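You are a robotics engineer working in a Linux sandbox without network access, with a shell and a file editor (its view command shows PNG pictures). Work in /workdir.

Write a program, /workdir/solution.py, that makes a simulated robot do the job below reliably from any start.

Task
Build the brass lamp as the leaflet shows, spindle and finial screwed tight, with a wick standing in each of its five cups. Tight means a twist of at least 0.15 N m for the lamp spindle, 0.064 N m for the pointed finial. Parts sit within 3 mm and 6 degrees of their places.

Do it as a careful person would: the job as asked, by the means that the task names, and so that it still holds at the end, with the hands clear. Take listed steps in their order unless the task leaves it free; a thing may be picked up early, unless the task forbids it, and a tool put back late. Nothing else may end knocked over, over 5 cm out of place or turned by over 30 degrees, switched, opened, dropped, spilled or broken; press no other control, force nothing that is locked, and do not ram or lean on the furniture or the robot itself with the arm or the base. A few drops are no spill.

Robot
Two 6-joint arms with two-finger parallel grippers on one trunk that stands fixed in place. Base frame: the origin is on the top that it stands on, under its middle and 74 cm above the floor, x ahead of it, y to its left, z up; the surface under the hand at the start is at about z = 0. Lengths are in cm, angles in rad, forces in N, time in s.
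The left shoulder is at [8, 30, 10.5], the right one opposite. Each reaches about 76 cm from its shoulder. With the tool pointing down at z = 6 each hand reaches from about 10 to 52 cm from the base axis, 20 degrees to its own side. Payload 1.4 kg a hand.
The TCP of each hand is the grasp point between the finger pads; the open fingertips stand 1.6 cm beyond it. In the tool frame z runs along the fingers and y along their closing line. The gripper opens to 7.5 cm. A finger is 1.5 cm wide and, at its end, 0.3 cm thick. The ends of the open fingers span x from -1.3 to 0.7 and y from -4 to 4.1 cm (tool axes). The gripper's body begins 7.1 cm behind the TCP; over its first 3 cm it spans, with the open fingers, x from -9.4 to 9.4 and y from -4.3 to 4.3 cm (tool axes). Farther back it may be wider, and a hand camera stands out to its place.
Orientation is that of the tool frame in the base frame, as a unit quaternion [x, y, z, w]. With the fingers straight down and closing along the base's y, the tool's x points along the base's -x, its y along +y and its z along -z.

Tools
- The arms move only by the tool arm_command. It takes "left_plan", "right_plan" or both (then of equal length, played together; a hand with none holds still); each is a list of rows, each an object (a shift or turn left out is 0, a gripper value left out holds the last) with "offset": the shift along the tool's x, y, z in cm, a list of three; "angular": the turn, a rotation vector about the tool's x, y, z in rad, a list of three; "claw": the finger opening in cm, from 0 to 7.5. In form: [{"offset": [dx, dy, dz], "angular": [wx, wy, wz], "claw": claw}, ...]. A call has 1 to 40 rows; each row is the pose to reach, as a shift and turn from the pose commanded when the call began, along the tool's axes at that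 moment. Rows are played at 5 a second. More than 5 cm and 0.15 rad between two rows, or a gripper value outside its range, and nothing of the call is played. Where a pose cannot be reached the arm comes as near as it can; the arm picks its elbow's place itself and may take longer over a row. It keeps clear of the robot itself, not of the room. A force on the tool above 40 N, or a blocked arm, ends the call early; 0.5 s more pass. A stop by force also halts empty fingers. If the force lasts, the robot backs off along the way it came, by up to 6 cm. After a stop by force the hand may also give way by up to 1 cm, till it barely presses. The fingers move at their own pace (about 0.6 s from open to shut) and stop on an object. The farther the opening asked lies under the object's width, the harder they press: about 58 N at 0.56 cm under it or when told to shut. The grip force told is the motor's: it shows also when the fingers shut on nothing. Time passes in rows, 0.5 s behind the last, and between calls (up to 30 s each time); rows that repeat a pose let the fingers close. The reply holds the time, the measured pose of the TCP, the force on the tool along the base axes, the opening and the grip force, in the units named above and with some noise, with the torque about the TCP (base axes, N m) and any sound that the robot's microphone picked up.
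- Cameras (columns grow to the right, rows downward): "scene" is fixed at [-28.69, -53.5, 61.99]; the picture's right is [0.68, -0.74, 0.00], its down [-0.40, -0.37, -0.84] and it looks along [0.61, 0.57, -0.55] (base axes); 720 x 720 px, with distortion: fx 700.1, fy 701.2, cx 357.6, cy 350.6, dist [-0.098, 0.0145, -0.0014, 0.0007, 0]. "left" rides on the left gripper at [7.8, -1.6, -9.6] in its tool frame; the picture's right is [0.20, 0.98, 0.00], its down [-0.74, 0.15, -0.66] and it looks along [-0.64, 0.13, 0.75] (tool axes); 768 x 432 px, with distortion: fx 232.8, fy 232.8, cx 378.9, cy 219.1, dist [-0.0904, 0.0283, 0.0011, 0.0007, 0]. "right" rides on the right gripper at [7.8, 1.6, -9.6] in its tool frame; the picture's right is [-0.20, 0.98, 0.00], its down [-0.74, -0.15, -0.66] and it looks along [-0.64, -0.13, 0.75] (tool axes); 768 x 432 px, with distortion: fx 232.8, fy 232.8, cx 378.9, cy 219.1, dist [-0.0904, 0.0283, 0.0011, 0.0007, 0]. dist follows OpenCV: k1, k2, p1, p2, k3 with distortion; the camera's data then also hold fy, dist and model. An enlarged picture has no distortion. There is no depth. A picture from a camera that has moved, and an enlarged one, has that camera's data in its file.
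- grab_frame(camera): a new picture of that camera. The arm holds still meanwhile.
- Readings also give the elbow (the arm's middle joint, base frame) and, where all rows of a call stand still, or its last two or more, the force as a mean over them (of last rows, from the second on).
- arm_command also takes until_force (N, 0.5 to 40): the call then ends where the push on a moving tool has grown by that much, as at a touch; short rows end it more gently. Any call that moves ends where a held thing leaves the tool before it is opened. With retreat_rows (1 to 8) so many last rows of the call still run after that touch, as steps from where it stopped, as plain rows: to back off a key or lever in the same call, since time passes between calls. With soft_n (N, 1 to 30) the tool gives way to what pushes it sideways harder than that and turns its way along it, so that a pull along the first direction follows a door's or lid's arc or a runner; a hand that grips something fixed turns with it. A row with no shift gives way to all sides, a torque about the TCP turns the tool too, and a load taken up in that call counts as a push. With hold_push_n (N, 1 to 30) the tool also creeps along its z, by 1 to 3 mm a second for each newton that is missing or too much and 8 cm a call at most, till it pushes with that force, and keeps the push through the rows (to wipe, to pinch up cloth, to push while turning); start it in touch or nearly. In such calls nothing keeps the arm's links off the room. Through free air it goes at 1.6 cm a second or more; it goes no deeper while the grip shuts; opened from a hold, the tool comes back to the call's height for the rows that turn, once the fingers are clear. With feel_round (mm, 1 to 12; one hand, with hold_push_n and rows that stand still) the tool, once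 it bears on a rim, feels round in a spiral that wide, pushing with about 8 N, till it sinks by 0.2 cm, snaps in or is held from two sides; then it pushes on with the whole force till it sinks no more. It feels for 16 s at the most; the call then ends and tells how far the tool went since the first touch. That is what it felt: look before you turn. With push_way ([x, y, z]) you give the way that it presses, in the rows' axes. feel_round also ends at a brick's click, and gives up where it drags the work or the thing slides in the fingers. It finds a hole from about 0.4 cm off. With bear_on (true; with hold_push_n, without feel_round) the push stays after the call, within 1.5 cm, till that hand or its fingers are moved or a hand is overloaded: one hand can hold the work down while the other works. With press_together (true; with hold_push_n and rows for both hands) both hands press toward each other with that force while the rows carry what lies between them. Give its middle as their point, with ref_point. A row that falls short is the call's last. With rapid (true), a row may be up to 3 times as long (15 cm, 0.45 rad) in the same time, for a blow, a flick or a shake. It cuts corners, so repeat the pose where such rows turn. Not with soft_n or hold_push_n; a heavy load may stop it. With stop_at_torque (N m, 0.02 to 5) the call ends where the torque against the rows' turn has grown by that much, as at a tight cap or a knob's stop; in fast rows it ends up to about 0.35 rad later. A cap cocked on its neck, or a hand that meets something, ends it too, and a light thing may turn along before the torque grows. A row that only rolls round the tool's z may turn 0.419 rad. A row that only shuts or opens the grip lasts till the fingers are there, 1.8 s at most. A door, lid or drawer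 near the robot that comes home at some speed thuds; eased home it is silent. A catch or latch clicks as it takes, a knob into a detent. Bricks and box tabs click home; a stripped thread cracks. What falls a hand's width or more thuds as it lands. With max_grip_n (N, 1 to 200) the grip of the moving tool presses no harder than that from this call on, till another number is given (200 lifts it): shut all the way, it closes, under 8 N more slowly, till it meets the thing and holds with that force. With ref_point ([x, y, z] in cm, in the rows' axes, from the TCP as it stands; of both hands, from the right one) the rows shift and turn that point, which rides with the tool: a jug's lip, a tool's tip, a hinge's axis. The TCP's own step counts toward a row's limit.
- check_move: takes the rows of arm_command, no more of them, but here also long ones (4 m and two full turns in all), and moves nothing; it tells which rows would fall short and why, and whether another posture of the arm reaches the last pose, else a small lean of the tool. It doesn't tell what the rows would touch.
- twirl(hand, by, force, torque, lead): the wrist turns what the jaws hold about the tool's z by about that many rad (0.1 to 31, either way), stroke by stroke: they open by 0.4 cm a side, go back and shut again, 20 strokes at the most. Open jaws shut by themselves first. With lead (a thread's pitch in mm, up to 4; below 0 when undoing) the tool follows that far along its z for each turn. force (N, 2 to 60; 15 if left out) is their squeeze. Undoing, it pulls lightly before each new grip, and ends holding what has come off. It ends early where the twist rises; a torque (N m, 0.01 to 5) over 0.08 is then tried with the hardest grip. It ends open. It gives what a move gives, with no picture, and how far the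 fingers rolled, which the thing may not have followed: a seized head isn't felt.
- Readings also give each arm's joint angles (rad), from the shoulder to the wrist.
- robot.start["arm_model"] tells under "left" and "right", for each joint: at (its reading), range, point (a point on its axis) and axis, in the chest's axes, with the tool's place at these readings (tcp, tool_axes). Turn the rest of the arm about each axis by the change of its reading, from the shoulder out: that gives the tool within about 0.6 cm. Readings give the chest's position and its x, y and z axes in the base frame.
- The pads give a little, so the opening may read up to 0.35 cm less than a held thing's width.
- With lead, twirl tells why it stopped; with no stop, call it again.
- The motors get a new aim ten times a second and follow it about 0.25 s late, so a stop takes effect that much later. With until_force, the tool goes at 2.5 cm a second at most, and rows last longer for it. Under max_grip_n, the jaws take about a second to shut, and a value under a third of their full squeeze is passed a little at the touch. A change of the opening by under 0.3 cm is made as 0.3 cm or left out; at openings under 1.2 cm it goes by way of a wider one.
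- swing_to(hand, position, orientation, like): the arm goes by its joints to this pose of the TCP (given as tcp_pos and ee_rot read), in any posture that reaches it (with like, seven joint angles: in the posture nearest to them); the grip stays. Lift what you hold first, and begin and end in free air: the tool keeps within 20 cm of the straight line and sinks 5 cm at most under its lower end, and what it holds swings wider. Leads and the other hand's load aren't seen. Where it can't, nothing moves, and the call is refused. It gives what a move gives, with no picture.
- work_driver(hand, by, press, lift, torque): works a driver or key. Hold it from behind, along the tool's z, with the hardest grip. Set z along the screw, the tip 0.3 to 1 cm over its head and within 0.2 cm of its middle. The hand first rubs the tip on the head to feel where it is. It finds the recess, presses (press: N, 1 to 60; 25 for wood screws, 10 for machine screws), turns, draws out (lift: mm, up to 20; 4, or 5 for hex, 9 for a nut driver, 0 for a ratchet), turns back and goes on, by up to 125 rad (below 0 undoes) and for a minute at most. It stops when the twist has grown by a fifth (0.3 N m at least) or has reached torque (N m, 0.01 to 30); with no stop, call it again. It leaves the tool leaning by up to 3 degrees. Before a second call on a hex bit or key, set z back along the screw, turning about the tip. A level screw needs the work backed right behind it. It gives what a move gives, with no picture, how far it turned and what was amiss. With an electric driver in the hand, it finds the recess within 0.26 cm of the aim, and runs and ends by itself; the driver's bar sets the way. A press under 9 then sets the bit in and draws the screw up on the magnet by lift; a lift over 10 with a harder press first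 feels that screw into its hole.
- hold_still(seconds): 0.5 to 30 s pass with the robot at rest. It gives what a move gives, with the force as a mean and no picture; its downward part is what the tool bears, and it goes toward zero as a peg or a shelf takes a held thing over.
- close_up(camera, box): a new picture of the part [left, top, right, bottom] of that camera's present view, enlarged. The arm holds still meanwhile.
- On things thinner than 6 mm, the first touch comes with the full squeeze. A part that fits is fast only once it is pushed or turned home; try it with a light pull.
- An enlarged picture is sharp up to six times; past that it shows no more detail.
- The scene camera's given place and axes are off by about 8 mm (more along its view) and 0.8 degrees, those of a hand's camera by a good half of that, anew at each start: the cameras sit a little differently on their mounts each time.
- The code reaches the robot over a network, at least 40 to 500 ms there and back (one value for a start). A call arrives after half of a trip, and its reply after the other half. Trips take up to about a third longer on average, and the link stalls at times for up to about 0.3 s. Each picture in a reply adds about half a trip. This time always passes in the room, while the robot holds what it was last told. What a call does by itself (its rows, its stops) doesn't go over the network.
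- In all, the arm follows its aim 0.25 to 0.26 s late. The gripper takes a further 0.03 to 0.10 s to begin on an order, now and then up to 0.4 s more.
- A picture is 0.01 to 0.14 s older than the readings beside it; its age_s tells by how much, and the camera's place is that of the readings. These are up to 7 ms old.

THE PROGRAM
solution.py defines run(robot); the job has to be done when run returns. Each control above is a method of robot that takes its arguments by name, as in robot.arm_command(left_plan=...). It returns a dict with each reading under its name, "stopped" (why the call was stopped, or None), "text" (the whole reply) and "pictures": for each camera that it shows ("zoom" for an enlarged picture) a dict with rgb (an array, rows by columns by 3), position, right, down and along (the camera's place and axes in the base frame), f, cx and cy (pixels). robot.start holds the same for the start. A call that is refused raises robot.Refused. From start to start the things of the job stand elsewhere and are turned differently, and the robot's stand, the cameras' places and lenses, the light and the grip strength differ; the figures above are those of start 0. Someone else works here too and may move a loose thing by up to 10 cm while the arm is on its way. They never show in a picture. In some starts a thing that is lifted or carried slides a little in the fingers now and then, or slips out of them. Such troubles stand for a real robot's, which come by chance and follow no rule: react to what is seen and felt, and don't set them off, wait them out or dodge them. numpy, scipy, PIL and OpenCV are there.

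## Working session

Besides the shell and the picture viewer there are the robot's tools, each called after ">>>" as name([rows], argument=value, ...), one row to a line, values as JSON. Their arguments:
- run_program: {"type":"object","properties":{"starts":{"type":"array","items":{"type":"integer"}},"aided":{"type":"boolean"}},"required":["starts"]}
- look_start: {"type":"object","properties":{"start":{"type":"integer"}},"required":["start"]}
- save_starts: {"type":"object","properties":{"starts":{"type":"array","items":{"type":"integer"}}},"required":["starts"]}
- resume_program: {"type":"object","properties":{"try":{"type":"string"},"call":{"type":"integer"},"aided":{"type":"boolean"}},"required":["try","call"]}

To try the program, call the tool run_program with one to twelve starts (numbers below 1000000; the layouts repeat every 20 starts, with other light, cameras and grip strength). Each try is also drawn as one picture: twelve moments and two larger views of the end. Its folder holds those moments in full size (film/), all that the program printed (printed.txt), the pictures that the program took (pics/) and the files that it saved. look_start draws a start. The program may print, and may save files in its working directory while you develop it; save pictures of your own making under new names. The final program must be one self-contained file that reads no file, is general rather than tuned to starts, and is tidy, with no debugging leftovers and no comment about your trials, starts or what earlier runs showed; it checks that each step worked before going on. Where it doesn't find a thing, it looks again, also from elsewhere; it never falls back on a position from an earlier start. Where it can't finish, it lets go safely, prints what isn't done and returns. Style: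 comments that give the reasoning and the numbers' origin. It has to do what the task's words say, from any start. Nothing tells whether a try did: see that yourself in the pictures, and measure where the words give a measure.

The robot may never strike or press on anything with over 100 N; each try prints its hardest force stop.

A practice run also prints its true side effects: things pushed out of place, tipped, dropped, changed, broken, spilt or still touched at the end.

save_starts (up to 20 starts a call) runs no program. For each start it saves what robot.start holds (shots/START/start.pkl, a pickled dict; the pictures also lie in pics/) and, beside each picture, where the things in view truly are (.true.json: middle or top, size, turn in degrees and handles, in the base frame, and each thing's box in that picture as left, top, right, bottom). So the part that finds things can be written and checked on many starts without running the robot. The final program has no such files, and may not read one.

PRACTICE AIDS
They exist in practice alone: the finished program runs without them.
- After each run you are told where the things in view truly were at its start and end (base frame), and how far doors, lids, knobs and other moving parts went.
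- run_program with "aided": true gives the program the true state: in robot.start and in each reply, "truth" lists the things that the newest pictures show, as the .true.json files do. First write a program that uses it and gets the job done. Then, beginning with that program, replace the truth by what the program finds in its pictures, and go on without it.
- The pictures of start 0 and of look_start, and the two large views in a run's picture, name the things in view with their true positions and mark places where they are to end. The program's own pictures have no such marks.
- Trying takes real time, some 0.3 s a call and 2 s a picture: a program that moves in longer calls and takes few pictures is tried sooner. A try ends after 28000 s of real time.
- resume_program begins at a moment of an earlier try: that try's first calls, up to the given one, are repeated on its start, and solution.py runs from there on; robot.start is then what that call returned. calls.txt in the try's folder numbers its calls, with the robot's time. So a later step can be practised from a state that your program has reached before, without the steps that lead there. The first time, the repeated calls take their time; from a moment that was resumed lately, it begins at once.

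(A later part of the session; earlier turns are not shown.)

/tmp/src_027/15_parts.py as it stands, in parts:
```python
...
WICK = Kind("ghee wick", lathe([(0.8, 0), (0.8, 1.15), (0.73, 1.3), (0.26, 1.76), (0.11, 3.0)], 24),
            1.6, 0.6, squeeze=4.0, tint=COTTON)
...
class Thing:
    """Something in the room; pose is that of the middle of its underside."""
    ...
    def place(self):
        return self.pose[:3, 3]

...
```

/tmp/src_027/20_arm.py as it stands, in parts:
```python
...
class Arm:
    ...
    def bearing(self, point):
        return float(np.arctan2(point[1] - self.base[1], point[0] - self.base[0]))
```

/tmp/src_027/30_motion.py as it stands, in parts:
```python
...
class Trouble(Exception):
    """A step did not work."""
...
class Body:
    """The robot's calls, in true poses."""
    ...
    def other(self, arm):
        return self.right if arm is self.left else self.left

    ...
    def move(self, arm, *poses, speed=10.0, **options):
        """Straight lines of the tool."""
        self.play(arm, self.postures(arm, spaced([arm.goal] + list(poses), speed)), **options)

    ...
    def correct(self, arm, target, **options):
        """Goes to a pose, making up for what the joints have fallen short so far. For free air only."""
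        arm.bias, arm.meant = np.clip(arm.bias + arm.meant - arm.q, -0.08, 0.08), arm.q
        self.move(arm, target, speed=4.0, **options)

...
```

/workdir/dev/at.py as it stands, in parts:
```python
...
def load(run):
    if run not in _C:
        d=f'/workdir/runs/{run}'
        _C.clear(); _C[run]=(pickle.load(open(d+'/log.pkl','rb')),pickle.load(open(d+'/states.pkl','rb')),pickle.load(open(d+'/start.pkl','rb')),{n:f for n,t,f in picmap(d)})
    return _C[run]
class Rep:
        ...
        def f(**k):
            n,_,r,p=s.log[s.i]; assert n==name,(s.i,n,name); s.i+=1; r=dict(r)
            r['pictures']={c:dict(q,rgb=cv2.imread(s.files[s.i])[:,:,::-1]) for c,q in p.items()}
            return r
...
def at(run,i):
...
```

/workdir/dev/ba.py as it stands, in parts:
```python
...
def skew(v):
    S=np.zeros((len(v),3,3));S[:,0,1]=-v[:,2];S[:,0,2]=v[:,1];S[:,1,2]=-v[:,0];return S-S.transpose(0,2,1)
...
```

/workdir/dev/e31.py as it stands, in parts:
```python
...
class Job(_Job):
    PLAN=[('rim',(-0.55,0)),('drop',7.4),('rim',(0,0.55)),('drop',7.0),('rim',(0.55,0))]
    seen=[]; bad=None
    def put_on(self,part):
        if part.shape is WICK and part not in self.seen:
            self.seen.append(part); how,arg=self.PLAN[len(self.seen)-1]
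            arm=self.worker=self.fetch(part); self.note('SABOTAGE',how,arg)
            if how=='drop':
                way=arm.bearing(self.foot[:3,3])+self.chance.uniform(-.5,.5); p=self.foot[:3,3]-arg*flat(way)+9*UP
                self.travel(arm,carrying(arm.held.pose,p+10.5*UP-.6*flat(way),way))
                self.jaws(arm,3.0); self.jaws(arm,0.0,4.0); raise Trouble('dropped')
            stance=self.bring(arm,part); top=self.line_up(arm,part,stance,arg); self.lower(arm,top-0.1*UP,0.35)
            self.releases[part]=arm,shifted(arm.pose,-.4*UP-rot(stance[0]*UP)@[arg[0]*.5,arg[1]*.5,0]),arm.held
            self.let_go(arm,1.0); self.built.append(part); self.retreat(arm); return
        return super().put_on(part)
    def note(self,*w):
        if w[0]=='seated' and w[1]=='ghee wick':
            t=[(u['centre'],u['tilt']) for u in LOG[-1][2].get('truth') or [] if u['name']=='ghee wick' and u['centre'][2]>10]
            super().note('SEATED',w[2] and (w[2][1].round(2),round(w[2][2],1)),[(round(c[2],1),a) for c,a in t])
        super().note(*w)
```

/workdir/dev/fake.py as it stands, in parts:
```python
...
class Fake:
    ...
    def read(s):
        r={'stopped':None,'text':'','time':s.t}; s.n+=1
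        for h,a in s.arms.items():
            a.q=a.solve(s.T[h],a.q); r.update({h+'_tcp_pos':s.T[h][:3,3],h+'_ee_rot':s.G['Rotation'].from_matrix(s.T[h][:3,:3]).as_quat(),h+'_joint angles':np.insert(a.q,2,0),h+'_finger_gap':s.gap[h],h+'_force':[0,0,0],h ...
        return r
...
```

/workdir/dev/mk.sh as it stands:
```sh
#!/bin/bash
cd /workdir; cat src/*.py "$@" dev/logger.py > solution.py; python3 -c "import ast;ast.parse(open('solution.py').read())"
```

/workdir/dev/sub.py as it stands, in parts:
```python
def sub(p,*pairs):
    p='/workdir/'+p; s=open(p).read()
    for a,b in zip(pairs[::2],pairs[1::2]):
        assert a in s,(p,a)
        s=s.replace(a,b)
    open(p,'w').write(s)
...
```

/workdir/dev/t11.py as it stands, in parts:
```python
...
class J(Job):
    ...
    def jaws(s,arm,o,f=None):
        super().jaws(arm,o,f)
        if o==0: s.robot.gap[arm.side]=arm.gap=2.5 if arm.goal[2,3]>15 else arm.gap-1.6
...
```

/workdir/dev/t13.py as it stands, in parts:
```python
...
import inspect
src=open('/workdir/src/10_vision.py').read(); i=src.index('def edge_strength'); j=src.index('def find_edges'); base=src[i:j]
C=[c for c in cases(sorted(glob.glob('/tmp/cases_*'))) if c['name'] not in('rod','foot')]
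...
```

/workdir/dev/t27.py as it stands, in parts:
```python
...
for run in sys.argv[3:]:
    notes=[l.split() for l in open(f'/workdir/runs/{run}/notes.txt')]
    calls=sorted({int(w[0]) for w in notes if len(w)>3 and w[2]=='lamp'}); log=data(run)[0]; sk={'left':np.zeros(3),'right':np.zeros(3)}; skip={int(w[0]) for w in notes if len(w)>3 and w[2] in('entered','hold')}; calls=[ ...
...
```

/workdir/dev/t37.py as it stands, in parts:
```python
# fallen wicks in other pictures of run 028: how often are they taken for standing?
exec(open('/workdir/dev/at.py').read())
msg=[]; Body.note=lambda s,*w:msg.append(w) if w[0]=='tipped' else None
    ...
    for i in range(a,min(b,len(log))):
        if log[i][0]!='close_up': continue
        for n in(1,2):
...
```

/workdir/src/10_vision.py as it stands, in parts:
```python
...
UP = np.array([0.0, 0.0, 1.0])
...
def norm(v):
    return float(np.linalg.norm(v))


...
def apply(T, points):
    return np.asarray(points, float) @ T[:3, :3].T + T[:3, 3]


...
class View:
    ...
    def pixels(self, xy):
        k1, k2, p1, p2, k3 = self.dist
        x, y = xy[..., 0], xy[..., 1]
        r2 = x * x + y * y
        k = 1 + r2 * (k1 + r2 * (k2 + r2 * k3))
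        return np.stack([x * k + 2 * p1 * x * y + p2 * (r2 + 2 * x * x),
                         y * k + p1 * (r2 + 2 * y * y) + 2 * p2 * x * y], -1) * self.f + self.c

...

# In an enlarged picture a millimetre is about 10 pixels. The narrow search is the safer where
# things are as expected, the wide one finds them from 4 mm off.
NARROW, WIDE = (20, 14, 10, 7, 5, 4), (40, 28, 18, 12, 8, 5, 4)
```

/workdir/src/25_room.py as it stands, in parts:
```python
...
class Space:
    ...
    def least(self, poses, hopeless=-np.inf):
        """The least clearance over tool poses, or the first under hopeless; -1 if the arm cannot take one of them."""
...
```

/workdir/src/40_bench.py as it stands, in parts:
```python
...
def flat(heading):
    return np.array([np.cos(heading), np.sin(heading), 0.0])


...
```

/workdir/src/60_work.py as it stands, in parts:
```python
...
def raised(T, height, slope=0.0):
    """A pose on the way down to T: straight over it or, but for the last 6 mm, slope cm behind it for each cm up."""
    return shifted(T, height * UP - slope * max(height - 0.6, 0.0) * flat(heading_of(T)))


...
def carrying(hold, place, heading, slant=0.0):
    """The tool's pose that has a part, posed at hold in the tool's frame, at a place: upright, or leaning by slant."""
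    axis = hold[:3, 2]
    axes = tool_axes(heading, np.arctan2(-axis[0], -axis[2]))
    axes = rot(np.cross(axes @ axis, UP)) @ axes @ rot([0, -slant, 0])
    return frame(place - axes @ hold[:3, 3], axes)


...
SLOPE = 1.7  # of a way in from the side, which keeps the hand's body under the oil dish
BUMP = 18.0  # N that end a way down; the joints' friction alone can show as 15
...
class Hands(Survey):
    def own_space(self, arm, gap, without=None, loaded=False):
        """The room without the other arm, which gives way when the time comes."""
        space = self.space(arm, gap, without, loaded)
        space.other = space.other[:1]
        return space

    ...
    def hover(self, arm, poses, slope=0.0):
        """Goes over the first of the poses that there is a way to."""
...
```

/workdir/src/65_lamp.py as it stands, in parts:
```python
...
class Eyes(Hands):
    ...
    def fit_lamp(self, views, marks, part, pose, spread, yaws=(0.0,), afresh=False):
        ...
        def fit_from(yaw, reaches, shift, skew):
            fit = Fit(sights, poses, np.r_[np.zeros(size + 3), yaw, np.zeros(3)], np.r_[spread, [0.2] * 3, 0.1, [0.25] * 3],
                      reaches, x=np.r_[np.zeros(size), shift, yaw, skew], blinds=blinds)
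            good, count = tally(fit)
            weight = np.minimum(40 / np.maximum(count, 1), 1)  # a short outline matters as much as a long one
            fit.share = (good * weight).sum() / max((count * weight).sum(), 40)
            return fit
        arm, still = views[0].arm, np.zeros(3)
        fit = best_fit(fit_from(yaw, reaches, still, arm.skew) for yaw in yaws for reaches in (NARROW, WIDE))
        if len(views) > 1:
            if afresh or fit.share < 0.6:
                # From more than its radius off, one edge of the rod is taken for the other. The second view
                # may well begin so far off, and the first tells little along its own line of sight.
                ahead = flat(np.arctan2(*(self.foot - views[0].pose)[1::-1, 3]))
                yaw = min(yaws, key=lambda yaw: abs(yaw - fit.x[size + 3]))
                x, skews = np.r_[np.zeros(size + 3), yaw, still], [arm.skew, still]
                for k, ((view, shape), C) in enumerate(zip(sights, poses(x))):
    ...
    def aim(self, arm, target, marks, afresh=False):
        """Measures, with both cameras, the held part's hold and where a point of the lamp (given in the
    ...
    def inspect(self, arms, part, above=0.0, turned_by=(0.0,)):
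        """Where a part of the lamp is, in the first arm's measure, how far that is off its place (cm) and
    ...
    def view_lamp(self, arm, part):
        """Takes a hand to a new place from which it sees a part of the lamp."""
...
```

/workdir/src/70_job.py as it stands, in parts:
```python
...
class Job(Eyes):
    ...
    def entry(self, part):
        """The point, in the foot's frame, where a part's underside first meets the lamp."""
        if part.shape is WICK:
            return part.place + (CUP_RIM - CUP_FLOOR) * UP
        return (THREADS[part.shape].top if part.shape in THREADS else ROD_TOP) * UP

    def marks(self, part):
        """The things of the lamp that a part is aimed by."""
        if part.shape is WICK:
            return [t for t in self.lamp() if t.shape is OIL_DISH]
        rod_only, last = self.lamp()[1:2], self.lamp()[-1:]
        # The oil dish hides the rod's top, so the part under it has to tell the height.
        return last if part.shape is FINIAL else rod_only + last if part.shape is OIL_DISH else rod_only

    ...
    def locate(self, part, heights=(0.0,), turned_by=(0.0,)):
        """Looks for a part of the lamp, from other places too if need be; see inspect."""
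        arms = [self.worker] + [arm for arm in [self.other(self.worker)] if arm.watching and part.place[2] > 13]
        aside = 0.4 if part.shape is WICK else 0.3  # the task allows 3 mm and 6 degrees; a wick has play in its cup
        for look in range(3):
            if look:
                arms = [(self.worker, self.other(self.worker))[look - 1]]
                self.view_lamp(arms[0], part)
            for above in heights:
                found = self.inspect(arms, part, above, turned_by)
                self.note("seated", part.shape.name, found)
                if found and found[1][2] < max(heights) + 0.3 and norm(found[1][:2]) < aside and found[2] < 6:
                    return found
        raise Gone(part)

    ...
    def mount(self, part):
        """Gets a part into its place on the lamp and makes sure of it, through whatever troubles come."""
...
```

View /tmp/m.png

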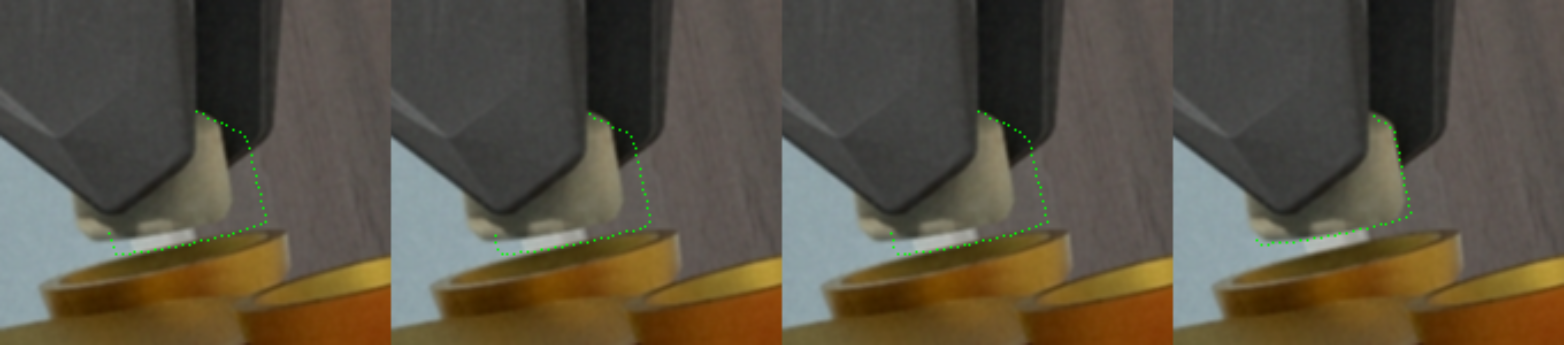

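```bash
cd /workdir && cat > dev/t38.py <<'EOF'
# replays wick aims with and without a tight first search
exec(open('/workdir/dev/at.py').read())
import os,glob,inspect as _i
half=int(sys.argv[1]); out=[]
src=open('/workdir/src/65_lamp.py').read()
assert 'for reaches in (NARROW, WIDE))' in src
G=dict(globals()); exec(src.replace('for reaches in (NARROW, WIDE))','for reaches in ((4,4,4), NARROW, WIDE))'),G); tight=G['Eyes'].fit_lamp; plain=Eyes.fit_lamp
runs=[os.path.basename(d) for d in sorted(glob.glob('/workdir/runs/02[238]*')) if os.path.exists(d+'/states.pkl')][half::2]
for run in runs:
    lines=[l.split() for l in open(f'/workdir/runs/{run}/notes.txt')]
    calls=[int(l[0]) for l in lines if l[2:5]==['lamp','ghee','wick']]
    log,S,_,_=load(run); skew=np.zeros(3); last=-99
    for n in calls:
        s=S.get(n-2); 
        if s is None or log[n-2][0]!='close_up': continue
        side=log[n-2][1]['camera']
        if not s['arms'][side]['held']: continue
        nxt=next((S[k]['built'] for k in range(n,min(n+40,len(log))) if k in S and len(S[k]['built'])>len(s['built'])),None)
        if nxt is None: continue
        part=Thing(WICK,nxt[-1][1]); first=n-last>8; last=n; r=[]
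        for f in(plain,tight):
            j=at(run,n-2); arm=getattr(j,side); arm.skew=skew.copy(); Job.fit_lamp=f; h0=arm.held.place.copy()
            note=[]; Body.note=lambda s,*w:note.append(w)
            try: top=j.aim(arm,j.entry(part),j.marks(part),afresh=first)
            except Exception as e: r=None; break
            sight=h0-arm.mount()[:3,3]; sight/=norm(sight)
            r.append(((arm.held.place-h0)@sight,apply(arm.pose,arm.held.place)-top,note[-1][3]))
        if r: skew=arm.skew; out.append((run,n,first,r))
pickle.dump(out,open(f'/tmp/aim{half}.pkl','wb'))
EOF
export OMP_NUM_THREADS=1; time (python3 dev/t38.py 0 & python3 dev/t38.py 1; wait)
python3 - <<'EOF'
import pickle,numpy as np
np.set_printoptions(precision=2,suppress=True,linewidth=170)
out=sum((pickle.load(open(f'/tmp/aim{h}.pkl','rb')) for h in(0,1)),[]); print(len(out))
for first in(True,False):
    for k in(0,1): print(first,k,np.percentile([abs(o[3][k][0]) for o in out if o[2]==first],[50,90,95,99,100]))
for run,n,first,r in out:
    if np.linalg.norm(r[0][1]-r[1][1])>.08 or max(abs(r[0][0]),abs(r[1][0]))>.15: print(run,n,first,'%.2f %.2f'%(r[0][0],r[1][0]),r[0][1],r[1][1],r[0][2],r[1][2])
EOF
```

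```text
286
True 0 [0.08 0.17 0.22 0.26 0.33]
True 1 [0.08 0.17 0.22 0.26 0.33]
False 0 [0.02 0.07 0.11 0.17 0.31]
False 1 [0.02 0.06 0.09 0.14 0.17]
022_start30 909 True -0.22 -0.22 [-0.25  0.07  1.33] [-0.25  0.07  1.33] [0.   1.   0.31 0.87] [0.   1.   0.31 0.87]
022_start30 956 True -0.33 -0.33 [-0.02 -0.01  1.21] [-0.02 -0.01  1.21] [0.97 0.99 0.79 0.55] [0.97 0.99 0.79 0.55]
022_start42 864 False -0.15 -0.05 [-0.04 -0.25  0.58] [-0.02 -0.13  0.57] [0.95 0.98 0.88 0.94] [0.99 0.97 0.56 0.94]
023_start63 722 True -0.25 -0.25 [-0.09 -0.02  1.34] [-0.09 -0.02  1.34] [0.71 0.95 0.74 0.98] [0.71 0.95 0.74 0.98]
023_start63 799 True -0.17 -0.17 [-0.35 -0.29  1.27] [-0.35 -0.29  1.27] [0.91 0.98 0.87 0.61] [0.91 0.98 0.87 0.61]
023_start63 840 False 0.14 -0.03 [ 0.08  0.01 -0.51] [-0.06 -0.11 -0.46] [0.97 0.98 0.23 0.66] [0.9  0.98 0.34 0.65]
023_start67 763 False 0.09 -0.05 [-0.04  0.09  0.4 ] [-0.06 -0.    0.53] [0.98 0.93 0.68 0.56] [0.99 0.92 0.87 0.55]
023_start67 792 True -0.19 -0.19 [-0.34 -0.03  1.16] [-0.34 -0.03  1.15] [0.94 0.99 0.87 0.6 ] [0.94 0.99 0.87 0.6 ]
023_start75 731 False -0.03 0.12 [-0.08  0.1   0.42] [0.05 0.01 0.39] [0.98 0.89 0.56 0.9 ] [1.   0.89 0.41 0.93]
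028_start89 844 True -0.17 -0.17 [-0.05  0.21  1.22] [-0.05  0.21  1.22] [0.92 0.95 0.77 0.66] [0.92 0.95 0.77 0.66]
028_start89 849 False 0.31 -0.03 [ 0.22 -0.27  0.38] [-0.02 -0.05  0.54] [1.   0.97 0.52 0.69] [1.   0.96 0.75 0.71]
028_start89 856 False -0.17 -0.16 [-0.19  0.05 -0.17] [-0.18  0.05 -0.17] [1.   0.96 0.68 0.77] [1.   0.95 0.74 0.77]
028_start89 1006 True -0.18 -0.18 [-0.18  0.01  1.1 ] [-0.18  0.01  1.1 ] [0.9  0.96 0.75 0.78] [0.9  0.96 0.75 0.78]
022_start38 773 True -0.15 -0.15 [-0.34 -0.15  1.12] [-0.34 -0.15  1.12] [0.97 0.98 0.76 0.96] [0.97 0.98 0.76 0.96]
022_start38 846 True -0.17 -0.17 [-0.51 -0.33  1.2 ] [-0.51 -0.33  1.2 ] [0.71 0.98 0.92 0.88] [0.71 0.98 0.92 0.88]
022_start41 767 False 0.12 -0.05 [0.21 0.12 0.71] [ 0.1  -0.01  0.73] [0.92 0.91 0.76 0.96] [0.92 0.93 0.91 0.95]
022_start43 991 True -0.15 -0.15 [0.14 0.28 1.29] [0.14 0.28 1.29] [0.97 0.97 0.8  0.96] [0.97 0.97 0.8  0.96]
022_start43 1062 True -0.15 -0.15 [-0.22 -0.19  1.37] [-0.22 -0.19  1.37] [0.91 0.98 0.8  0.94] [0.91 0.98 0.8  0.94]
022_start43 1108 False -0.10 -0.02 [-0.02  0.01 -0.43] [ 0.03  0.07 -0.47] [0.94 0.99 0.   0.98] [0.96 0.99 0.99 0.98]
022_start45 710 True 0.26 0.26 [0.1  0.41 1.14] [0.1  0.41 1.14] [0.72 1.   0.47 0.65] [0.72 1.   0.47 0.65]
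028_start90 839 True -0.22 -0.22 [-0.92  0.31  1.08] [-0.92  0.31  1.08] [0.95 0.95 0.81 0.89] [0.95 0.95 0.81 0.89]
028_start90 922 False 0.17 0.17 [ 0.26 -0.09  0.49] [ 0.26 -0.09  0.49] [0.9  0.98 0.5  0.95] [0.9  0.98 0.5  0.95]
028_start90 959 True -0.24 -0.24 [-0.52  0.22  1.41] [-0.52  0.22  1.41] [0.95 0.97 0.8  0.72] [0.95 0.97 0.8  0.72]
real	5m0.816s
user	9m43.958s
sys	0m3.089s
```

```bash
cd /workdir && cat > /tmp/s.py <<'EOF'
exec(open('dev/sub.py').read())
sub('src/65_lamp.py','for reaches in (NARROW, WIDE))','for reaches in (NARROW, WIDE, CLOSE))')
sub('src/10_vision.py','''# In an enlarged picture a millimetre is about 10 pixels. The narrow search is the safer where
# things are as expected, the wide one finds them from 4 mm off.
NARROW, WIDE = (20, 14, 10, 7, 5, 4), (40, 28, 18, 12, 8, 5, 4)''','''# In an enlarged picture a millimetre is about 10 pixels. The narrow search is the safer where things are as
# expected, the wide one finds them from 4 mm off, and the close one is not drawn away by a stronger edge nearby.
NARROW, WIDE, CLOSE = (20, 14, 10, 7, 5, 4), (40, 28, 18, 12, 8, 5, 4), (4, 4, 4)''')
sub('src/70_job.py','''        arms = [self.worker] + [arm for arm in [self.other(self.worker)] if arm.watching and part.place[2] > 13]
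        aside = 0.4 if part.shape is WICK else 0.3  # the task allows 3 mm and 6 degrees; a wick has play in its cup
        for look in range(3):
            if look:
                arms = [(self.worker, self.other(self.worker))[look - 1]]
                self.view_lamp(arms[0], part)
            for above in heights:
                found = self.inspect(arms, part, above, turned_by)
''','''        aside = 0.4 if part.shape is WICK else 0.3  # the task allows 3 mm and 6 degrees; a wick has play in its cup
        for look, arm in enumerate((self.worker, self.worker, self.other(self.worker))):
            if look:
                self.view_lamp(arm, part)
            # One camera alone cannot tell that a wick leans along its line of sight.
            both = part.shape is WICK or (not look and self.other(arm).watching and part.place[2] > 13)
            for above in heights:
                found = self.inspect([arm, self.other(arm)] if both else [arm], part, above, turned_by)
''')
EOF
python3 /tmp/s.py; cat > dev/t39.py <<'EOF'
# how often is a standing wick rejected at the first look?
exec(open('/workdir/dev/at.py').read())
cases=[c for c in pickle.load(open('/tmp/wcases.pkl','rb')) if c[0][:3] in('022','023','028') and c[2]==2]; half=int(sys.argv[1])
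runs=sorted({c[0] for c in cases})[half::2]; n=0; bad=[]
for c in cases:
    if c[0] not in runs: continue
    j=at(c[0],c[1]); f=j.inspect([getattr(j,j.robot.log[c[1]+k][1]['camera']) for k in range(2)],j.built[c[3]])
    ok=bool(f and f[1][2]<.3 and norm(f[1][:2])<.4 and f[2]<6); n+=1
    if ok==bool(c[5]): bad.append((c[0][4:],c[1],c[5]))
print(n,len(bad),bad)
EOF
export OMP_NUM_THREADS=1; (python3 dev/t39.py 0 & python3 dev/t39.py 1; wait); cat dev/t11.py | head -30; cat dev/final.py
```

```text
82 1 [('start38', 745, 0)]
82 2 [('start40', 943, 0), ('start71', 743, 0)]
exec(open('/workdir/dev/env.py').read())
import time,json,traceback
exec(open('/workdir/dev/fake.py').read())
Arm.force=Arm.torque=np.zeros(3)
KINDS={k.name:k for k in ALL_PARTS}
def layout(n):
    import pickle
    T={}
    L=[t for f in glob.glob(f'/workdir/shots/{n}/pics/*.true.json') for t in (lambda j:j if isinstance(j,list) else j.get('things',j))(json.load(open(f)))]
    for f in glob.glob(f'/workdir/runs/01[34]_start{n}/log.pkl'): L+=[t for l in pickle.load(open(f,'rb')) for t in l[2].get('truth') or []]
    for t in L: T.setdefault((t['name'],tuple(np.round(np.array(t['centre'][:2])/1.5))),t)
    return list(T.values())
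class J(Job):
    def survey(s):
        for t in layout(s.n):
            P=frame([*t['centre'][:2],0],rot(np.radians(t['yaw'])*UP))
            if t['name']=='red tray':
                y=(t['yaw']+45)%90-45; s.trays.append(Thing(TRAY,frame(P[:3,3],rot(np.radians(y)*UP))))
            elif t['name']=='lamp foot': s.foot=P
            elif t['name'] in KINDS and not any(u.shape is KINDS[t['name']] and norm(u.place[:2]-P[:2,3])<2 for u in s.loose): s.loose.append(Thing(KINDS[t['name']],shifted(P,.4*UP)))
        s.leaflet=frame([max(t.place[0] for t in s.trays+[Thing(None,s.foot)])+13.5,3,0])
        for a in(s.left,s.right): s.play(a,[a.joints_for(T) for T in spaced([a.goal,frame(a.base+[18,3*a.sign,21],tool_axes(0,.55))],10)])
    def let_go(s,arm,w=1.6):
        s.last=Thing(arm.held.shape,arm.pose@arm.held.pose); super().let_go(arm,w)
    def search(s,*a):
        t=getattr(s,'last',None)
        if t and t.place[2]<2 and t.shape in s.missing(): s.loose.append(Thing(t.shape,frame(s.floor_at(t.place[:2])))); s.out.append('put %s'%t.place[:2].round())
    def check_round(s,*a): pass
    def check_lamp(s): s.checks=getattr(s,"checks",0)+1
    def check_place(s,*a): pass
# solution.py without the development calls
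import ast,glob,re,builtins
text='\n\n\n'.join(open(f).read().strip('\n') for f in sorted(glob.glob('/workdir/src/*.py')))+'\n'
def dev(n):
    if isinstance(n,ast.For): return all(dev(b) for b in n.body)
    return isinstance(n,ast.Expr) and isinstance(n.value,ast.Call) and isinstance(n.value.func,ast.Attribute) and n.value.func.attr in('note','drawn','shown')
drop=set()
for n in ast.walk(ast.parse(text)):
    if dev(n): drop|=set(range(n.lineno,n.end_lineno+1))
text=''.join(l for i,l in enumerate(text.splitlines(True),1) if i not in drop)
tree=ast.parse(text); compile(text,'solution.py','exec')
open('/workdir/solution.py','w').write(text)
# unused or unknown names
names=[n for n in ast.walk(tree) if isinstance(n,ast.Name)]
loads={n.id for n in names if isinstance(n.ctx,ast.Load)}; attrs={n.attr for n in ast.walk(tree) if isinstance(n,ast.Attribute) and isinstance(n.ctx,ast.Load)}
known={n.id for n in names if not isinstance(n.ctx,ast.Load)}|set(dir(builtins))
for n in ast.walk(tree):
    if isinstance(n,(ast.FunctionDef,ast.ClassDef)):
        known.add(n.name)
        if n.name not in loads|attrs and not n.name.startswith('__') and n.name!='run': print('unused def',n.name)
    if isinstance(n,ast.arg): known.add(n.arg)
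    if isinstance(n,ast.ExceptHandler) and n.name: known.add(n.name)
    if isinstance(n,ast.alias):
        known.add(n.asname or n.name)
        if (n.asname or n.name) not in loads: print('unused import',n.name)
    if isinstance(n,ast.Attribute) and isinstance(n.ctx,ast.Store) and n.attr not in attrs: print('unused attr',n.attr)
    if isinstance(n,ast.FunctionDef):
        own=[m for m in ast.walk(n) if isinstance(m,ast.Name)]
        used={m.id for m in own if isinstance(m.ctx,ast.Load)}
        for v in ({m.id for m in own if isinstance(m.ctx,ast.Store)}|{a.arg for a in n.args.args})-used-{'_','self'}: print('unused',v,'in',n.name)
print('unknown',loads-known,'unused globals',{t.id for n in tree.body if isinstance(n,ast.Assign) for a in n.targets for t in ast.walk(a) if isinstance(t,ast.Name)}-loads)
print(len(text.splitlines()),'lines; longest',max(map(len,text.splitlines())), 'over 130:',sum(len(l)>130 for l in text.splitlines()), 'over 140:',sum(len(l)>140 for l in text.splitlines()))
print([l for l in text.splitlines() if re.search(r'truth|note\(|open\(|pickle|imwrite',l)])
```

```bash
cd /workdir && python3 - <<'EOF'
s=open('dev/e31.py').read()
s=s.replace("PLAN=[('rim',(-0.55,0)),('drop',7.4),('rim',(0,0.55)),('drop',7.0),('rim',(0.55,0))]","PLAN=[('rim',(-0.5,0)),('near',7.2),('rim',(0.6,0)),('near',6.8),('rim',(0.45,0.45))]")
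s=s.replace("            if how=='drop':","""            if how=='near':
                space=self.own_space(arm,3.0,loaded=True); b=arm.bearing(self.foot[:3,3])
                Ts=[carrying(arm.held.pose,self.foot[:3,3]-arg*flat(b+a)+2.2*UP,b+a+h,sl) for sl in(0.25,0.1,0) for a in(.3,-.3,0,.6,-.6) for h in(0,.4,-.4,.8,-.8)]
                Ts=[T for T in Ts if space.least([raised(T,z,SLOPE) for z in(0,.6,1,2,3.5,5)])>.5]
                self.note('WAYS',len(Ts))
                if Ts:
                    T=self.hover(arm,Ts,SLOPE); self.correct(arm,raised(T,1.2,SLOPE),until_force=BUMP); self.correct(arm,T)
                    self.jaws(arm,3.0); self.move(arm,raised(T,1.2,SLOPE),raised(T,5,SLOPE),speed=5.0); self.jaws(arm,0.0,4.0); raise Trouble('dropped')
                return super().put_on(part)
            if how=='drop':""")
open('dev/e32.py','w').write(s)
EOF
dev/mk.sh dev/e32.py
```

```text
(no output)
```

>>> run_program(starts=[91,92,93], aided=true)

```text
start 91: the program ran to its end; ended at 4856 s after 2588 calls; force stops 1, the hardest at 49 N; side effects: none; picture: runs/029_start91/film.png
truly, at the start (base frame, cm): lamp foot middle [26.5, 7.3, 9.2], turned 1.0 degrees; drip dish middle [34.9, 38.3, 1.2], turned -94.0 degrees; bell piece middle [24.0, 24.5, 1.5], turned -94.0 degrees; vase piece middle [35.9, 23.2, 2.0], turned -94.0 degrees; fluted ball middle [24.3, 40.5, 1.4], turned -94.0 degrees; wide ring middle [24.3, 32.5, 1.0], turned -94.0 degrees; lotus piece middle [31.8, 28.8, 1.5], turned -94.0 degrees; five-cup oil dish middle [34.0, -25.2, 1.1], turned -99.0 degrees; ghee wick middle [26.0, -7.9, 1.9], turned 81.0 degrees; ghee wick middle [25.2, -12.8, 1.9], turned 81.0 degrees; ghee wick middle [24.3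, -17.7, 1.9], turned 81.0 degrees; ghee wick middle [23.5, -22.7, 1.9], turned 81.0 degrees; ghee wick middle [22.7, -27.6, 1.9], turned 81.0 degrees; lamp spindle middle [39.2, -11.6, 2.6], turned 81.0 degrees; pointed finial middle [32.8, -10.5, 2.4], turned 81.0 degrees; red tray middle [30.5, 32.1, 0.6], turned -94.0 degrees
truly, at the end (base frame, cm): lamp foot middle [26.5, 7.3, 9.2], turned 0.0 degrees; drip dish middle [26.4, 7.3, 4.0], turned -137.0 degrees; bell piece middle [26.5, 7.4, 5.9], turned -174.0 degrees; vase piece middle [26.5, 7.3, 8.6], turned -123.0 degrees; fluted ball middle [26.4, 7.4, 11.2], turned 146.0 degrees; wide ring middle [26.5, 7.3, 12.8], turned -95.0 degrees; lotus piece middle [26.4, 7.3, 14.5], turned -144.0 degrees; five-cup oil dish middle [26.8, 7.7, 16.3], turned -50.0 degrees; ghee wick middle [21.2, 6.9, 17.8], turned 75.0 degrees; ghee wick middle [30.2, 10.7, 17.8], turned 92.0 degrees; ghee wick middle [30.8, 4.5, 17.8], turned 139.0 degrees; ghee wick middle [24.4, 12.0, 17.8], turned 145.0 degrees; ghee wick middle [25.0, 1.5, 17.2], turned 176.0 degrees; lamp spindle middle [26.5, 7.3, 19.1], turned 99.0 degrees; pointed finial middle [26.5, 7.3, 22.4], turned 105.0 degrees; red tray middle [30.5, 32.1, 0.6], turned -94.0 degrees
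82] 89.99
1648 3052s LEAD ghee wick [45.4  -6.17  0.77] 89.82
1663 3084s LEAD ghee wick [ 19.88 -52.34   0.91] 87.47
1707 3151s LEAD ghee wick [ 19.11 -29.54   1.2 ] 91.73
1722 3172s LEAD ghee wick [ 23.18 -52.61   0.86] 91.70
Trouble with the ghee wick: the ghee wick is not found.
1737 3206s LEAD ghee wick [47.13 -1.96  0.86] 88.96
1751 3232s LEAD ghee wick [ 25.34 -51.97   0.86] 88.75
1765 3257s LEAD ghee wick [  9.57 -52.03   0.87] 88.25
1794 3332s LEAD ghee wick [47.    0.23  0.91] 87.46
1842 3429s LEAD ghee wick [ 12.   -52.37   0.88] 88.55
Trouble with the ghee wick: the ghee wick is not found.
1887 3513s LEAD ghee wick [47.97  1.26  0.86] 91.89
1932 3600s LEAD ghee wick [ 45.12 -15.49   0.68] 90.54
1948 3633s LEAD ghee wick [ 20.53 -52.62   0.94] 85.89
1980 3687s LEAD ghee wick [ 40.86 -11.03   1.13] 92.43
1997 3719s LEAD ghee wick [  9.12 -52.23   0.81] 89.35
2013 3740s LEAD ghee wick [ 20.67 -51.96   0.86] 88.98
2029 3767s LEAD ghee wick [47.01  0.19  0.83] 89.63
2044 3804s LEAD ghee wick [ 45.77 -16.51   0.97] 90.36
2060 3834s LEAD ghee wick [ 10.75 -52.07   0.88] 88.12
Trouble with the ghee wick: the ghee wick is not found.
2090 3896s LEAD ghee wick [48.52 15.22  0.8 ] 91.55
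2105 3936s LEAD ghee wick [26.09 15.9   0.81] 89.96
2135 4001s LEAD ghee wick [48.55 12.07  0.88] 89.54
2228 4159s LEAD ghee wick [ 19.53 -29.38   1.25] 87.70
2242 4184s LEAD ghee wick [  8.39 -52.11   0.87] 88.48
Trouble with the ghee wick: the ghee wick is not found.
2258 4211s LEAD ghee wick [47.03  0.02  0.88] 88.10
2287 4265s LEAD ghee wick [48.7  16.07  0.85] 89.17
2303 4295s LEAD ghee wick [37.52 18.1   0.73] 92.66
2320 4331s LEAD ghee wick [ 45.6  -16.95   0.97] 85.74
2336 4361s LEAD ghee wick [ 19.64 -28.99   1.24] 88.15
2352 4387s LEAD ghee wick [ 22.43 -51.49   0.84] 90.49
2369 4416s LEAD ghee wick [  3.57 -53.25   0.92] 87.92
2414 4507s LEAD ghee wick [46.81 -0.9   0.85] 89.31
2429 4534s LEAD ghee wick [ 12.26 -52.37   0.87] 88.56
Trouble with the ghee wick: the ghee wick is not found.
2457 4596s LEAD ghee wick [  6.09 -17.96   0.92] 88.46
2490 4656s LEAD ghee wick [  7.74 -52.27   0.86] 88.92
2521 4723s LEAD ghee wick [48.09 15.95  0.94] 87.39
2536 4753s LEAD ghee wick [32.86 13.37  0.83] 89.81
2568 4813s LEAD ghee wick [47.03 -0.96  0.92] 87.18
2583 4846s LEAD ghee wick [ 17.82 -51.57   0.93] 86.53
Trouble with the ghee wick: the ghee wick is not found.
Stopped, because the ghee wick is not found. Not in place: ghee wick.
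calls 2588 sim 4856 real 7822 cpu 1213

start 92: the program ran to its end; ended at 4805 s after 2759 calls; force stops 0; side effects: none; picture: runs/029_start92/film.png
truly, at the start (base frame, cm): lamp foot middle [32.4, 7.2, 9.2], turned 28.0 degrees; drip dish middle [35.5, 36.9, 1.2], turned -90.0 degrees; bell piece middle [25.5, 22.5, 1.5], turned -90.0 degrees; vase piece middle [37.5, 22.0, 2.0], turned -90.0 degrees; fluted ball middle [24.7, 38.5, 1.4], turned -90.0 degrees; wide ring middle [25.3, 30.5, 1.0], turned -90.0 degrees; lotus piece middle [33.0, 27.3, 1.5], turned -90.0 degrees; five-cup oil dish middle [34.6, -22.0, 1.1], turned -87.0 degrees; ghee wick middle [23.2, -6.7, 1.9], turned 93.0 degrees; ghee wick middle [23.4, -11.7, 1.9], turned 93.0 degrees; ghee wick middle [23.7, -16.7, 1.9], turned 93.0 degrees; ghee wick middle [23.9, -21.7, 1.9], turned 93.0 degrees; ghee wick middle [24.1, -26.7, 1.9], turned 93.0 degrees; lamp spindle middle [37.0, -7.6, 2.6], turned 93.0 degrees; pointed finial middle [30.5, -7.9, 2.4], turned 93.0 degrees; red tray middle [31.5, 30.5, 0.6], turned -90.0 degrees
truly, at the end (base frame, cm): lamp foot middle [32.4, 7.2, 9.2], turned 27.0 degrees; drip dish middle [32.4, 7.2, 4.0], turned -133.0 degrees; bell piece middle [32.4, 7.2, 5.9], turned -62.0 degrees; vase piece middle [32.5, 7.2, 8.6], turned -118.0 degrees; fluted ball middle [32.4, 7.2, 11.2], turned -122.0 degrees; wide ring middle [32.5, 7.2, 12.8], turned -88.0 degrees; lotus piece middle [32.4, 7.3, 14.5], turned -129.0 degrees; five-cup oil dish middle [32.8, 7.5, 16.3], turned -54.0 degrees; ghee wick middle [30.7, 2.2, 17.8], turned 18.0 degrees; ghee wick middle [30.6, 12.2, 17.8], turned 116.0 degrees; ghee wick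 middle [27.2, 7.1, 17.8], turned 12.0 degrees; ghee wick middle [36.6, 10.4, 17.8], turned 131.0 degrees; ghee wick middle [36.5, 4.1, 17.8], turned 138.0 degrees; lamp spindle middle [32.4, 7.2, 19.1], turned 101.0 degrees; pointed finial middle [32.4, 7.2, 22.4], turned 135.0 degrees; red tray middle [31.5, 30.5, 0.6], turned -90.0 degrees
] -30.00 18.88
2261 4063s FOUND ghee wick [15.75 11.91  1.61] 3.37
2299 4125s SEATED (array([-0.09,  0.12,  0.1 ]), 0.4) [(17.8, 0), (17.8, 0)]
2299 4125s REARRANGE ghee wick [31.6   0.89  0.94] 94.53 1.57 0.00 1.70
Trouble with the ghee wick: the ghee wick is not where it should be.
2323 4161s FOUND ghee wick [30.8   0.69  1.58] 1.63
2323 4161s REARRANGE ghee wick [30.8   0.69  1.58] 1.63 0.00 0.00 1.70
2361 4208s DOWN ghee wick [17.74  6.61  2.46] 42.00 1.54
2381 4236s FOUND ghee wick [17.87  7.16  1.6 ] 1.79
2420 4299s BLOCKED ghee wick
2436 4317s SEATED (array([-0.11,  0.06,  0.09]), 0.4) [(17.8, 0), (17.8, 0), (17.8, 0)]
2436 4317s REARRANGE ghee wick [33.27 26.49  1.24] 91.96 0.00 0.00 0.00
2458 4352s DOWN ghee wick [14.99 11.45  2.18] -30.00 29.79
2478 4383s FOUND ghee wick [14.79 10.94  1.61] 1.23
Trouble with the ghee wick: the ghee wick is not where it should be.
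2505 4422s FOUND ghee wick [17.95 16.2   1.58] 0.74
2539 4473s SEATED (array([-0.07,  0.13,  0.09]), 1.4) [(17.8, 0), (17.8, 0), (17.8, 0), (17.8, 0)]
2539 4473s REARRANGE ghee wick [34.9  28.97  1.21] 91.83 0.00 0.00 0.00
2559 4499s DOWN ghee wick [37.27 29.36  2.37] 46.00 30.00
2579 4528s FOUND ghee wick [37.59 29.44  1.96] 1.23
2598 4554s SABOTAGE rim (0.45, 0.45)
2619 4580s SEATED None [(17.6, 64), (17.8, 0), (17.8, 0), (17.8, 0), (17.8, 0)]
2625 4586s SEATED None [(17.6, 66), (17.8, 0), (17.8, 0), (17.8, 0), (17.8, 0)]
2631 4601s SEATED None [(17.6, 66), (17.8, 0), (17.8, 0), (17.8, 0), (17.8, 0)]
Trouble with the ghee wick: the ghee wick is not where it should be.
2640 4626s BACK 1.54
2647 4636s DOWN ghee wick [33.99 29.39  2.71] 34.00 0.81
2667 4664s FOUND ghee wick [34.13 29.81  1.21] 90.72
2667 4664s REARRANGE ghee wick [34.13 29.81  1.21] 90.72 0.00 0.00 0.00
2687 4700s DOWN ghee wick [15.01 11.34  1.9 ] -30.00 18.13
2707 4730s FOUND ghee wick [15.04 11.58  1.55] 0.92
2745 4785s SEATED (array([-0.09,  0.04,  0.11]), 0.4) [(17.8, 0), (17.8, 0), (17.8, 0), (17.8, 0), (17.8, 0)]
2747 4785s SEATED (array([0.02, 0.06, 0.13]), 0.0) [(17.8, 0), (17.8, 0), (17.8, 0), (17.8, 0), (17.8, 0)]
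2749 4785s SEATED (array([-0.08,  0.12,  0.1 ]), 0.8) [(17.8, 0), (17.8, 0), (17.8, 0), (17.8, 0), (17.8, 0)]
2751 4785s SEATED (array([-0.15,  0.06,  0.09]), 0.8) [(17.8, 0), (17.8, 0), (17.8, 0), (17.8, 0), (17.8, 0)]
2753 4785s SEATED (array([-0.08, -0.09,  0.1 ]), 0.3) [(17.8, 0), (17.8, 0), (17.8, 0), (17.8, 0), (17.8, 0)]
2753 4785s DONE
The lamp is built.
calls 2759 sim 4805 real 8418 cpu 1249

start 93: the program ran to its end; ended at 5024 s after 2639 calls; force stops 0; side effects: none; picture: runs/029_start93/film.png
truly, at the start (base frame, cm): lamp foot middle [27.8, 2.8, 9.2], turned 160.0 degrees; drip dish middle [35.3, 32.3, 1.2], turned -89.0 degrees; bell piece middle [25.5, 17.7, 1.5], turned -89.0 degrees; vase piece middle [37.5, 17.4, 2.0], turned -89.0 degrees; fluted ball middle [24.5, 33.7, 1.4], turned -89.0 degrees; wide ring middle [25.2, 25.7, 1.0], turned -89.0 degrees; lotus piece middle [32.9, 22.6, 1.5], turned -89.0 degrees; five-cup oil dish middle [33.7, -30.1, 1.1], turned -96.0 degrees; ghee wick middle [24.6, -13.3, 1.9], turned 84.0 degrees; ghee wick middle [24.1, -18.3, 1.9], turned 84.0 degrees; ghee wick middle [22.6, -33.2, 1.9], turned 84.0 degrees; lamp spindle middle [38.1, -16.2, 2.6], turned 84.0 degrees; pointed finial middle [31.6, -15.5, 2.4], turned 84.0 degrees; red tray middle [31.4, 25.8, 0.6], turned -89.0 degrees; red tray middle [30.8, -24.0, 0.6], turned -96.0 degrees; lamp leaflet middle [56.6, 2.1, 13.3], turned -96.0 degrees
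truly, at the end (base frame, cm): lamp foot middle [27.8, 2.9, 9.2], turned 160.0 degrees; drip dish middle [27.7, 2.8, 4.0], turned -147.0 degrees; bell piece middle [27.8, 2.8, 5.9], turned -61.0 degrees; vase piece middle [27.8, 2.9, 8.6], turned -120.0 degrees; fluted ball middle [27.8, 2.8, 11.2], turned -89.0 degrees; wide ring middle [27.8, 2.8, 12.8], turned -178.0 degrees; lotus piece middle [27.8, 2.9, 14.5], turned -127.0 degrees; five-cup oil dish middle [28.1, 3.2, 16.3], turned -40.0 degrees; ghee wick middle [30.0, 1.1, 16.7], turned 45.0 degrees; ghee wick middle [31.0, 6.9, 17.8], turned 103.0 degrees; ghee wick middle [25.0, 7.2, 17.8], turned 157.0 degrees; ghee wick middle [32.5, 0.9, 17.8], turned -154.0 degrees; ghee wick middle [31.5, -16.7, 1.9], turned -88.0 degrees; lamp spindle middle [27.8, 2.9, 19.1], turned -130.0 degrees; pointed finial middle [27.8, 2.9, 22.4], turned 139.0 degrees; red tray middle [31.4, 25.8, 0.6], turned -89.0 degrees
4  0.91] 87.69
1642 3251s LEAD ghee wick [ 23.82 -35.03   1.24] 89.27
1658 3281s LEAD ghee wick [46.82  7.58  0.91] 86.59
1721 3383s LEAD ghee wick [ 21.24 -34.16   1.31] 86.20
Trouble with the ghee wick: the ghee wick does not lie in the fingers as it should.
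1769 3462s DOWN ghee wick [ 31.96 -30.51   2.53] 22.00 0.84
1789 3495s FOUND ghee wick [ 30.92 -30.38   1.18] 90.25
1838 3573s LEAD ghee wick [ 3.85 13.07  1.51] 2.60
1862 3606s LEAD ghee wick [44.55 -2.57  0.81] 88.55
1910 3707s LEAD ghee wick [ 34.3  -35.16   1.2 ] 91.49
1962 3792s LEAD ghee wick [ 33.01 -28.87   1.31] 87.10
2010 3868s LEAD ghee wick [ 35.34 -26.22   1.19] 98.94
2042 3927s LEAD ghee wick [ 33.5  -28.77   1.88] 0.90
2059 3954s LEAD ghee wick [ 29.16 -11.23   1.19] 91.33
2232 4281s LEAD ghee wick [46.94  8.17  0.9 ] 87.97
2232 4281s LEAD ghee wick [ 33.83 -35.26   1.14] 90.40
2248 4311s LEAD ghee wick [26.05 10.33  0.82] 89.27
2280 4367s LEAD ghee wick [ 4.88 18.59  0.82] 90.90
2312 4438s LEAD ghee wick [23.01 15.32  1.26] 86.59
2312 4438s LEAD ghee wick [22.57 10.64  0.75] 90.21
2328 4469s LEAD ghee wick [ 34.87 -34.97   1.36] 86.02
2389 4599s LEAD ghee wick [ 31.86 -32.58   1.93] 1.85
2389 4599s LEAD ghee wick [31.81 13.76  1.19] 89.26
2418 4647s LEAD ghee wick [45.37 -7.49  0.97] 85.91
2418 4647s LEAD ghee wick [ 45.13 -10.8    0.88] 88.22
2418 4647s REARRANGE ghee wick [ 30.92 -30.38   1.18] 90.25 0.00 0.00 0.00
2438 4682s DOWN ghee wick [ 23.33 -41.31   2.16] -30.00 25.98
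2458 4717s FOUND ghee wick [ 23.41 -41.26   1.58] 0.74
2458 4717s FOUND ghee wick [ 25.25 -43.2    0.77] 90.32
2608 4966s SEATED (array([-0.01, -0.03,  0.09]), 5.8) [(16.7, 89), (17.8, 0), (17.8, 0), (17.8, 0)]
2608 4966s REARRANGE ghee wick [ 25.23 -43.15   0.92] 91.23 0.00 0.00 0.00
2628 5000s DOWN ghee wick [ 31.17 -16.94   2.38] 46.00 17.96
Trouble with the ghee wick: the ghee wick is not found.
Trouble with the ghee wick: the ghee wick is not found.
Trouble with the ghee wick: the ghee wick is not found.
Trouble with the ghee wick: the ghee wick is not found.
Trouble with the ghee wick: the ghee wick is not found.
Trouble with the ghee wick: the ghee wick is not found.
Trouble with the ghee wick: the ghee wick is not found.
Trouble with the ghee wick: the ghee wick is not found.
Trouble with the ghee wick: the ghee wick is not found.
Trouble with the ghee wick: the ghee wick is not found.
Stopped, because the ghee wick is not found. Not in place: ghee wick, ghee wick.
calls 2638 sim 5023 real 7482 cpu 846
```

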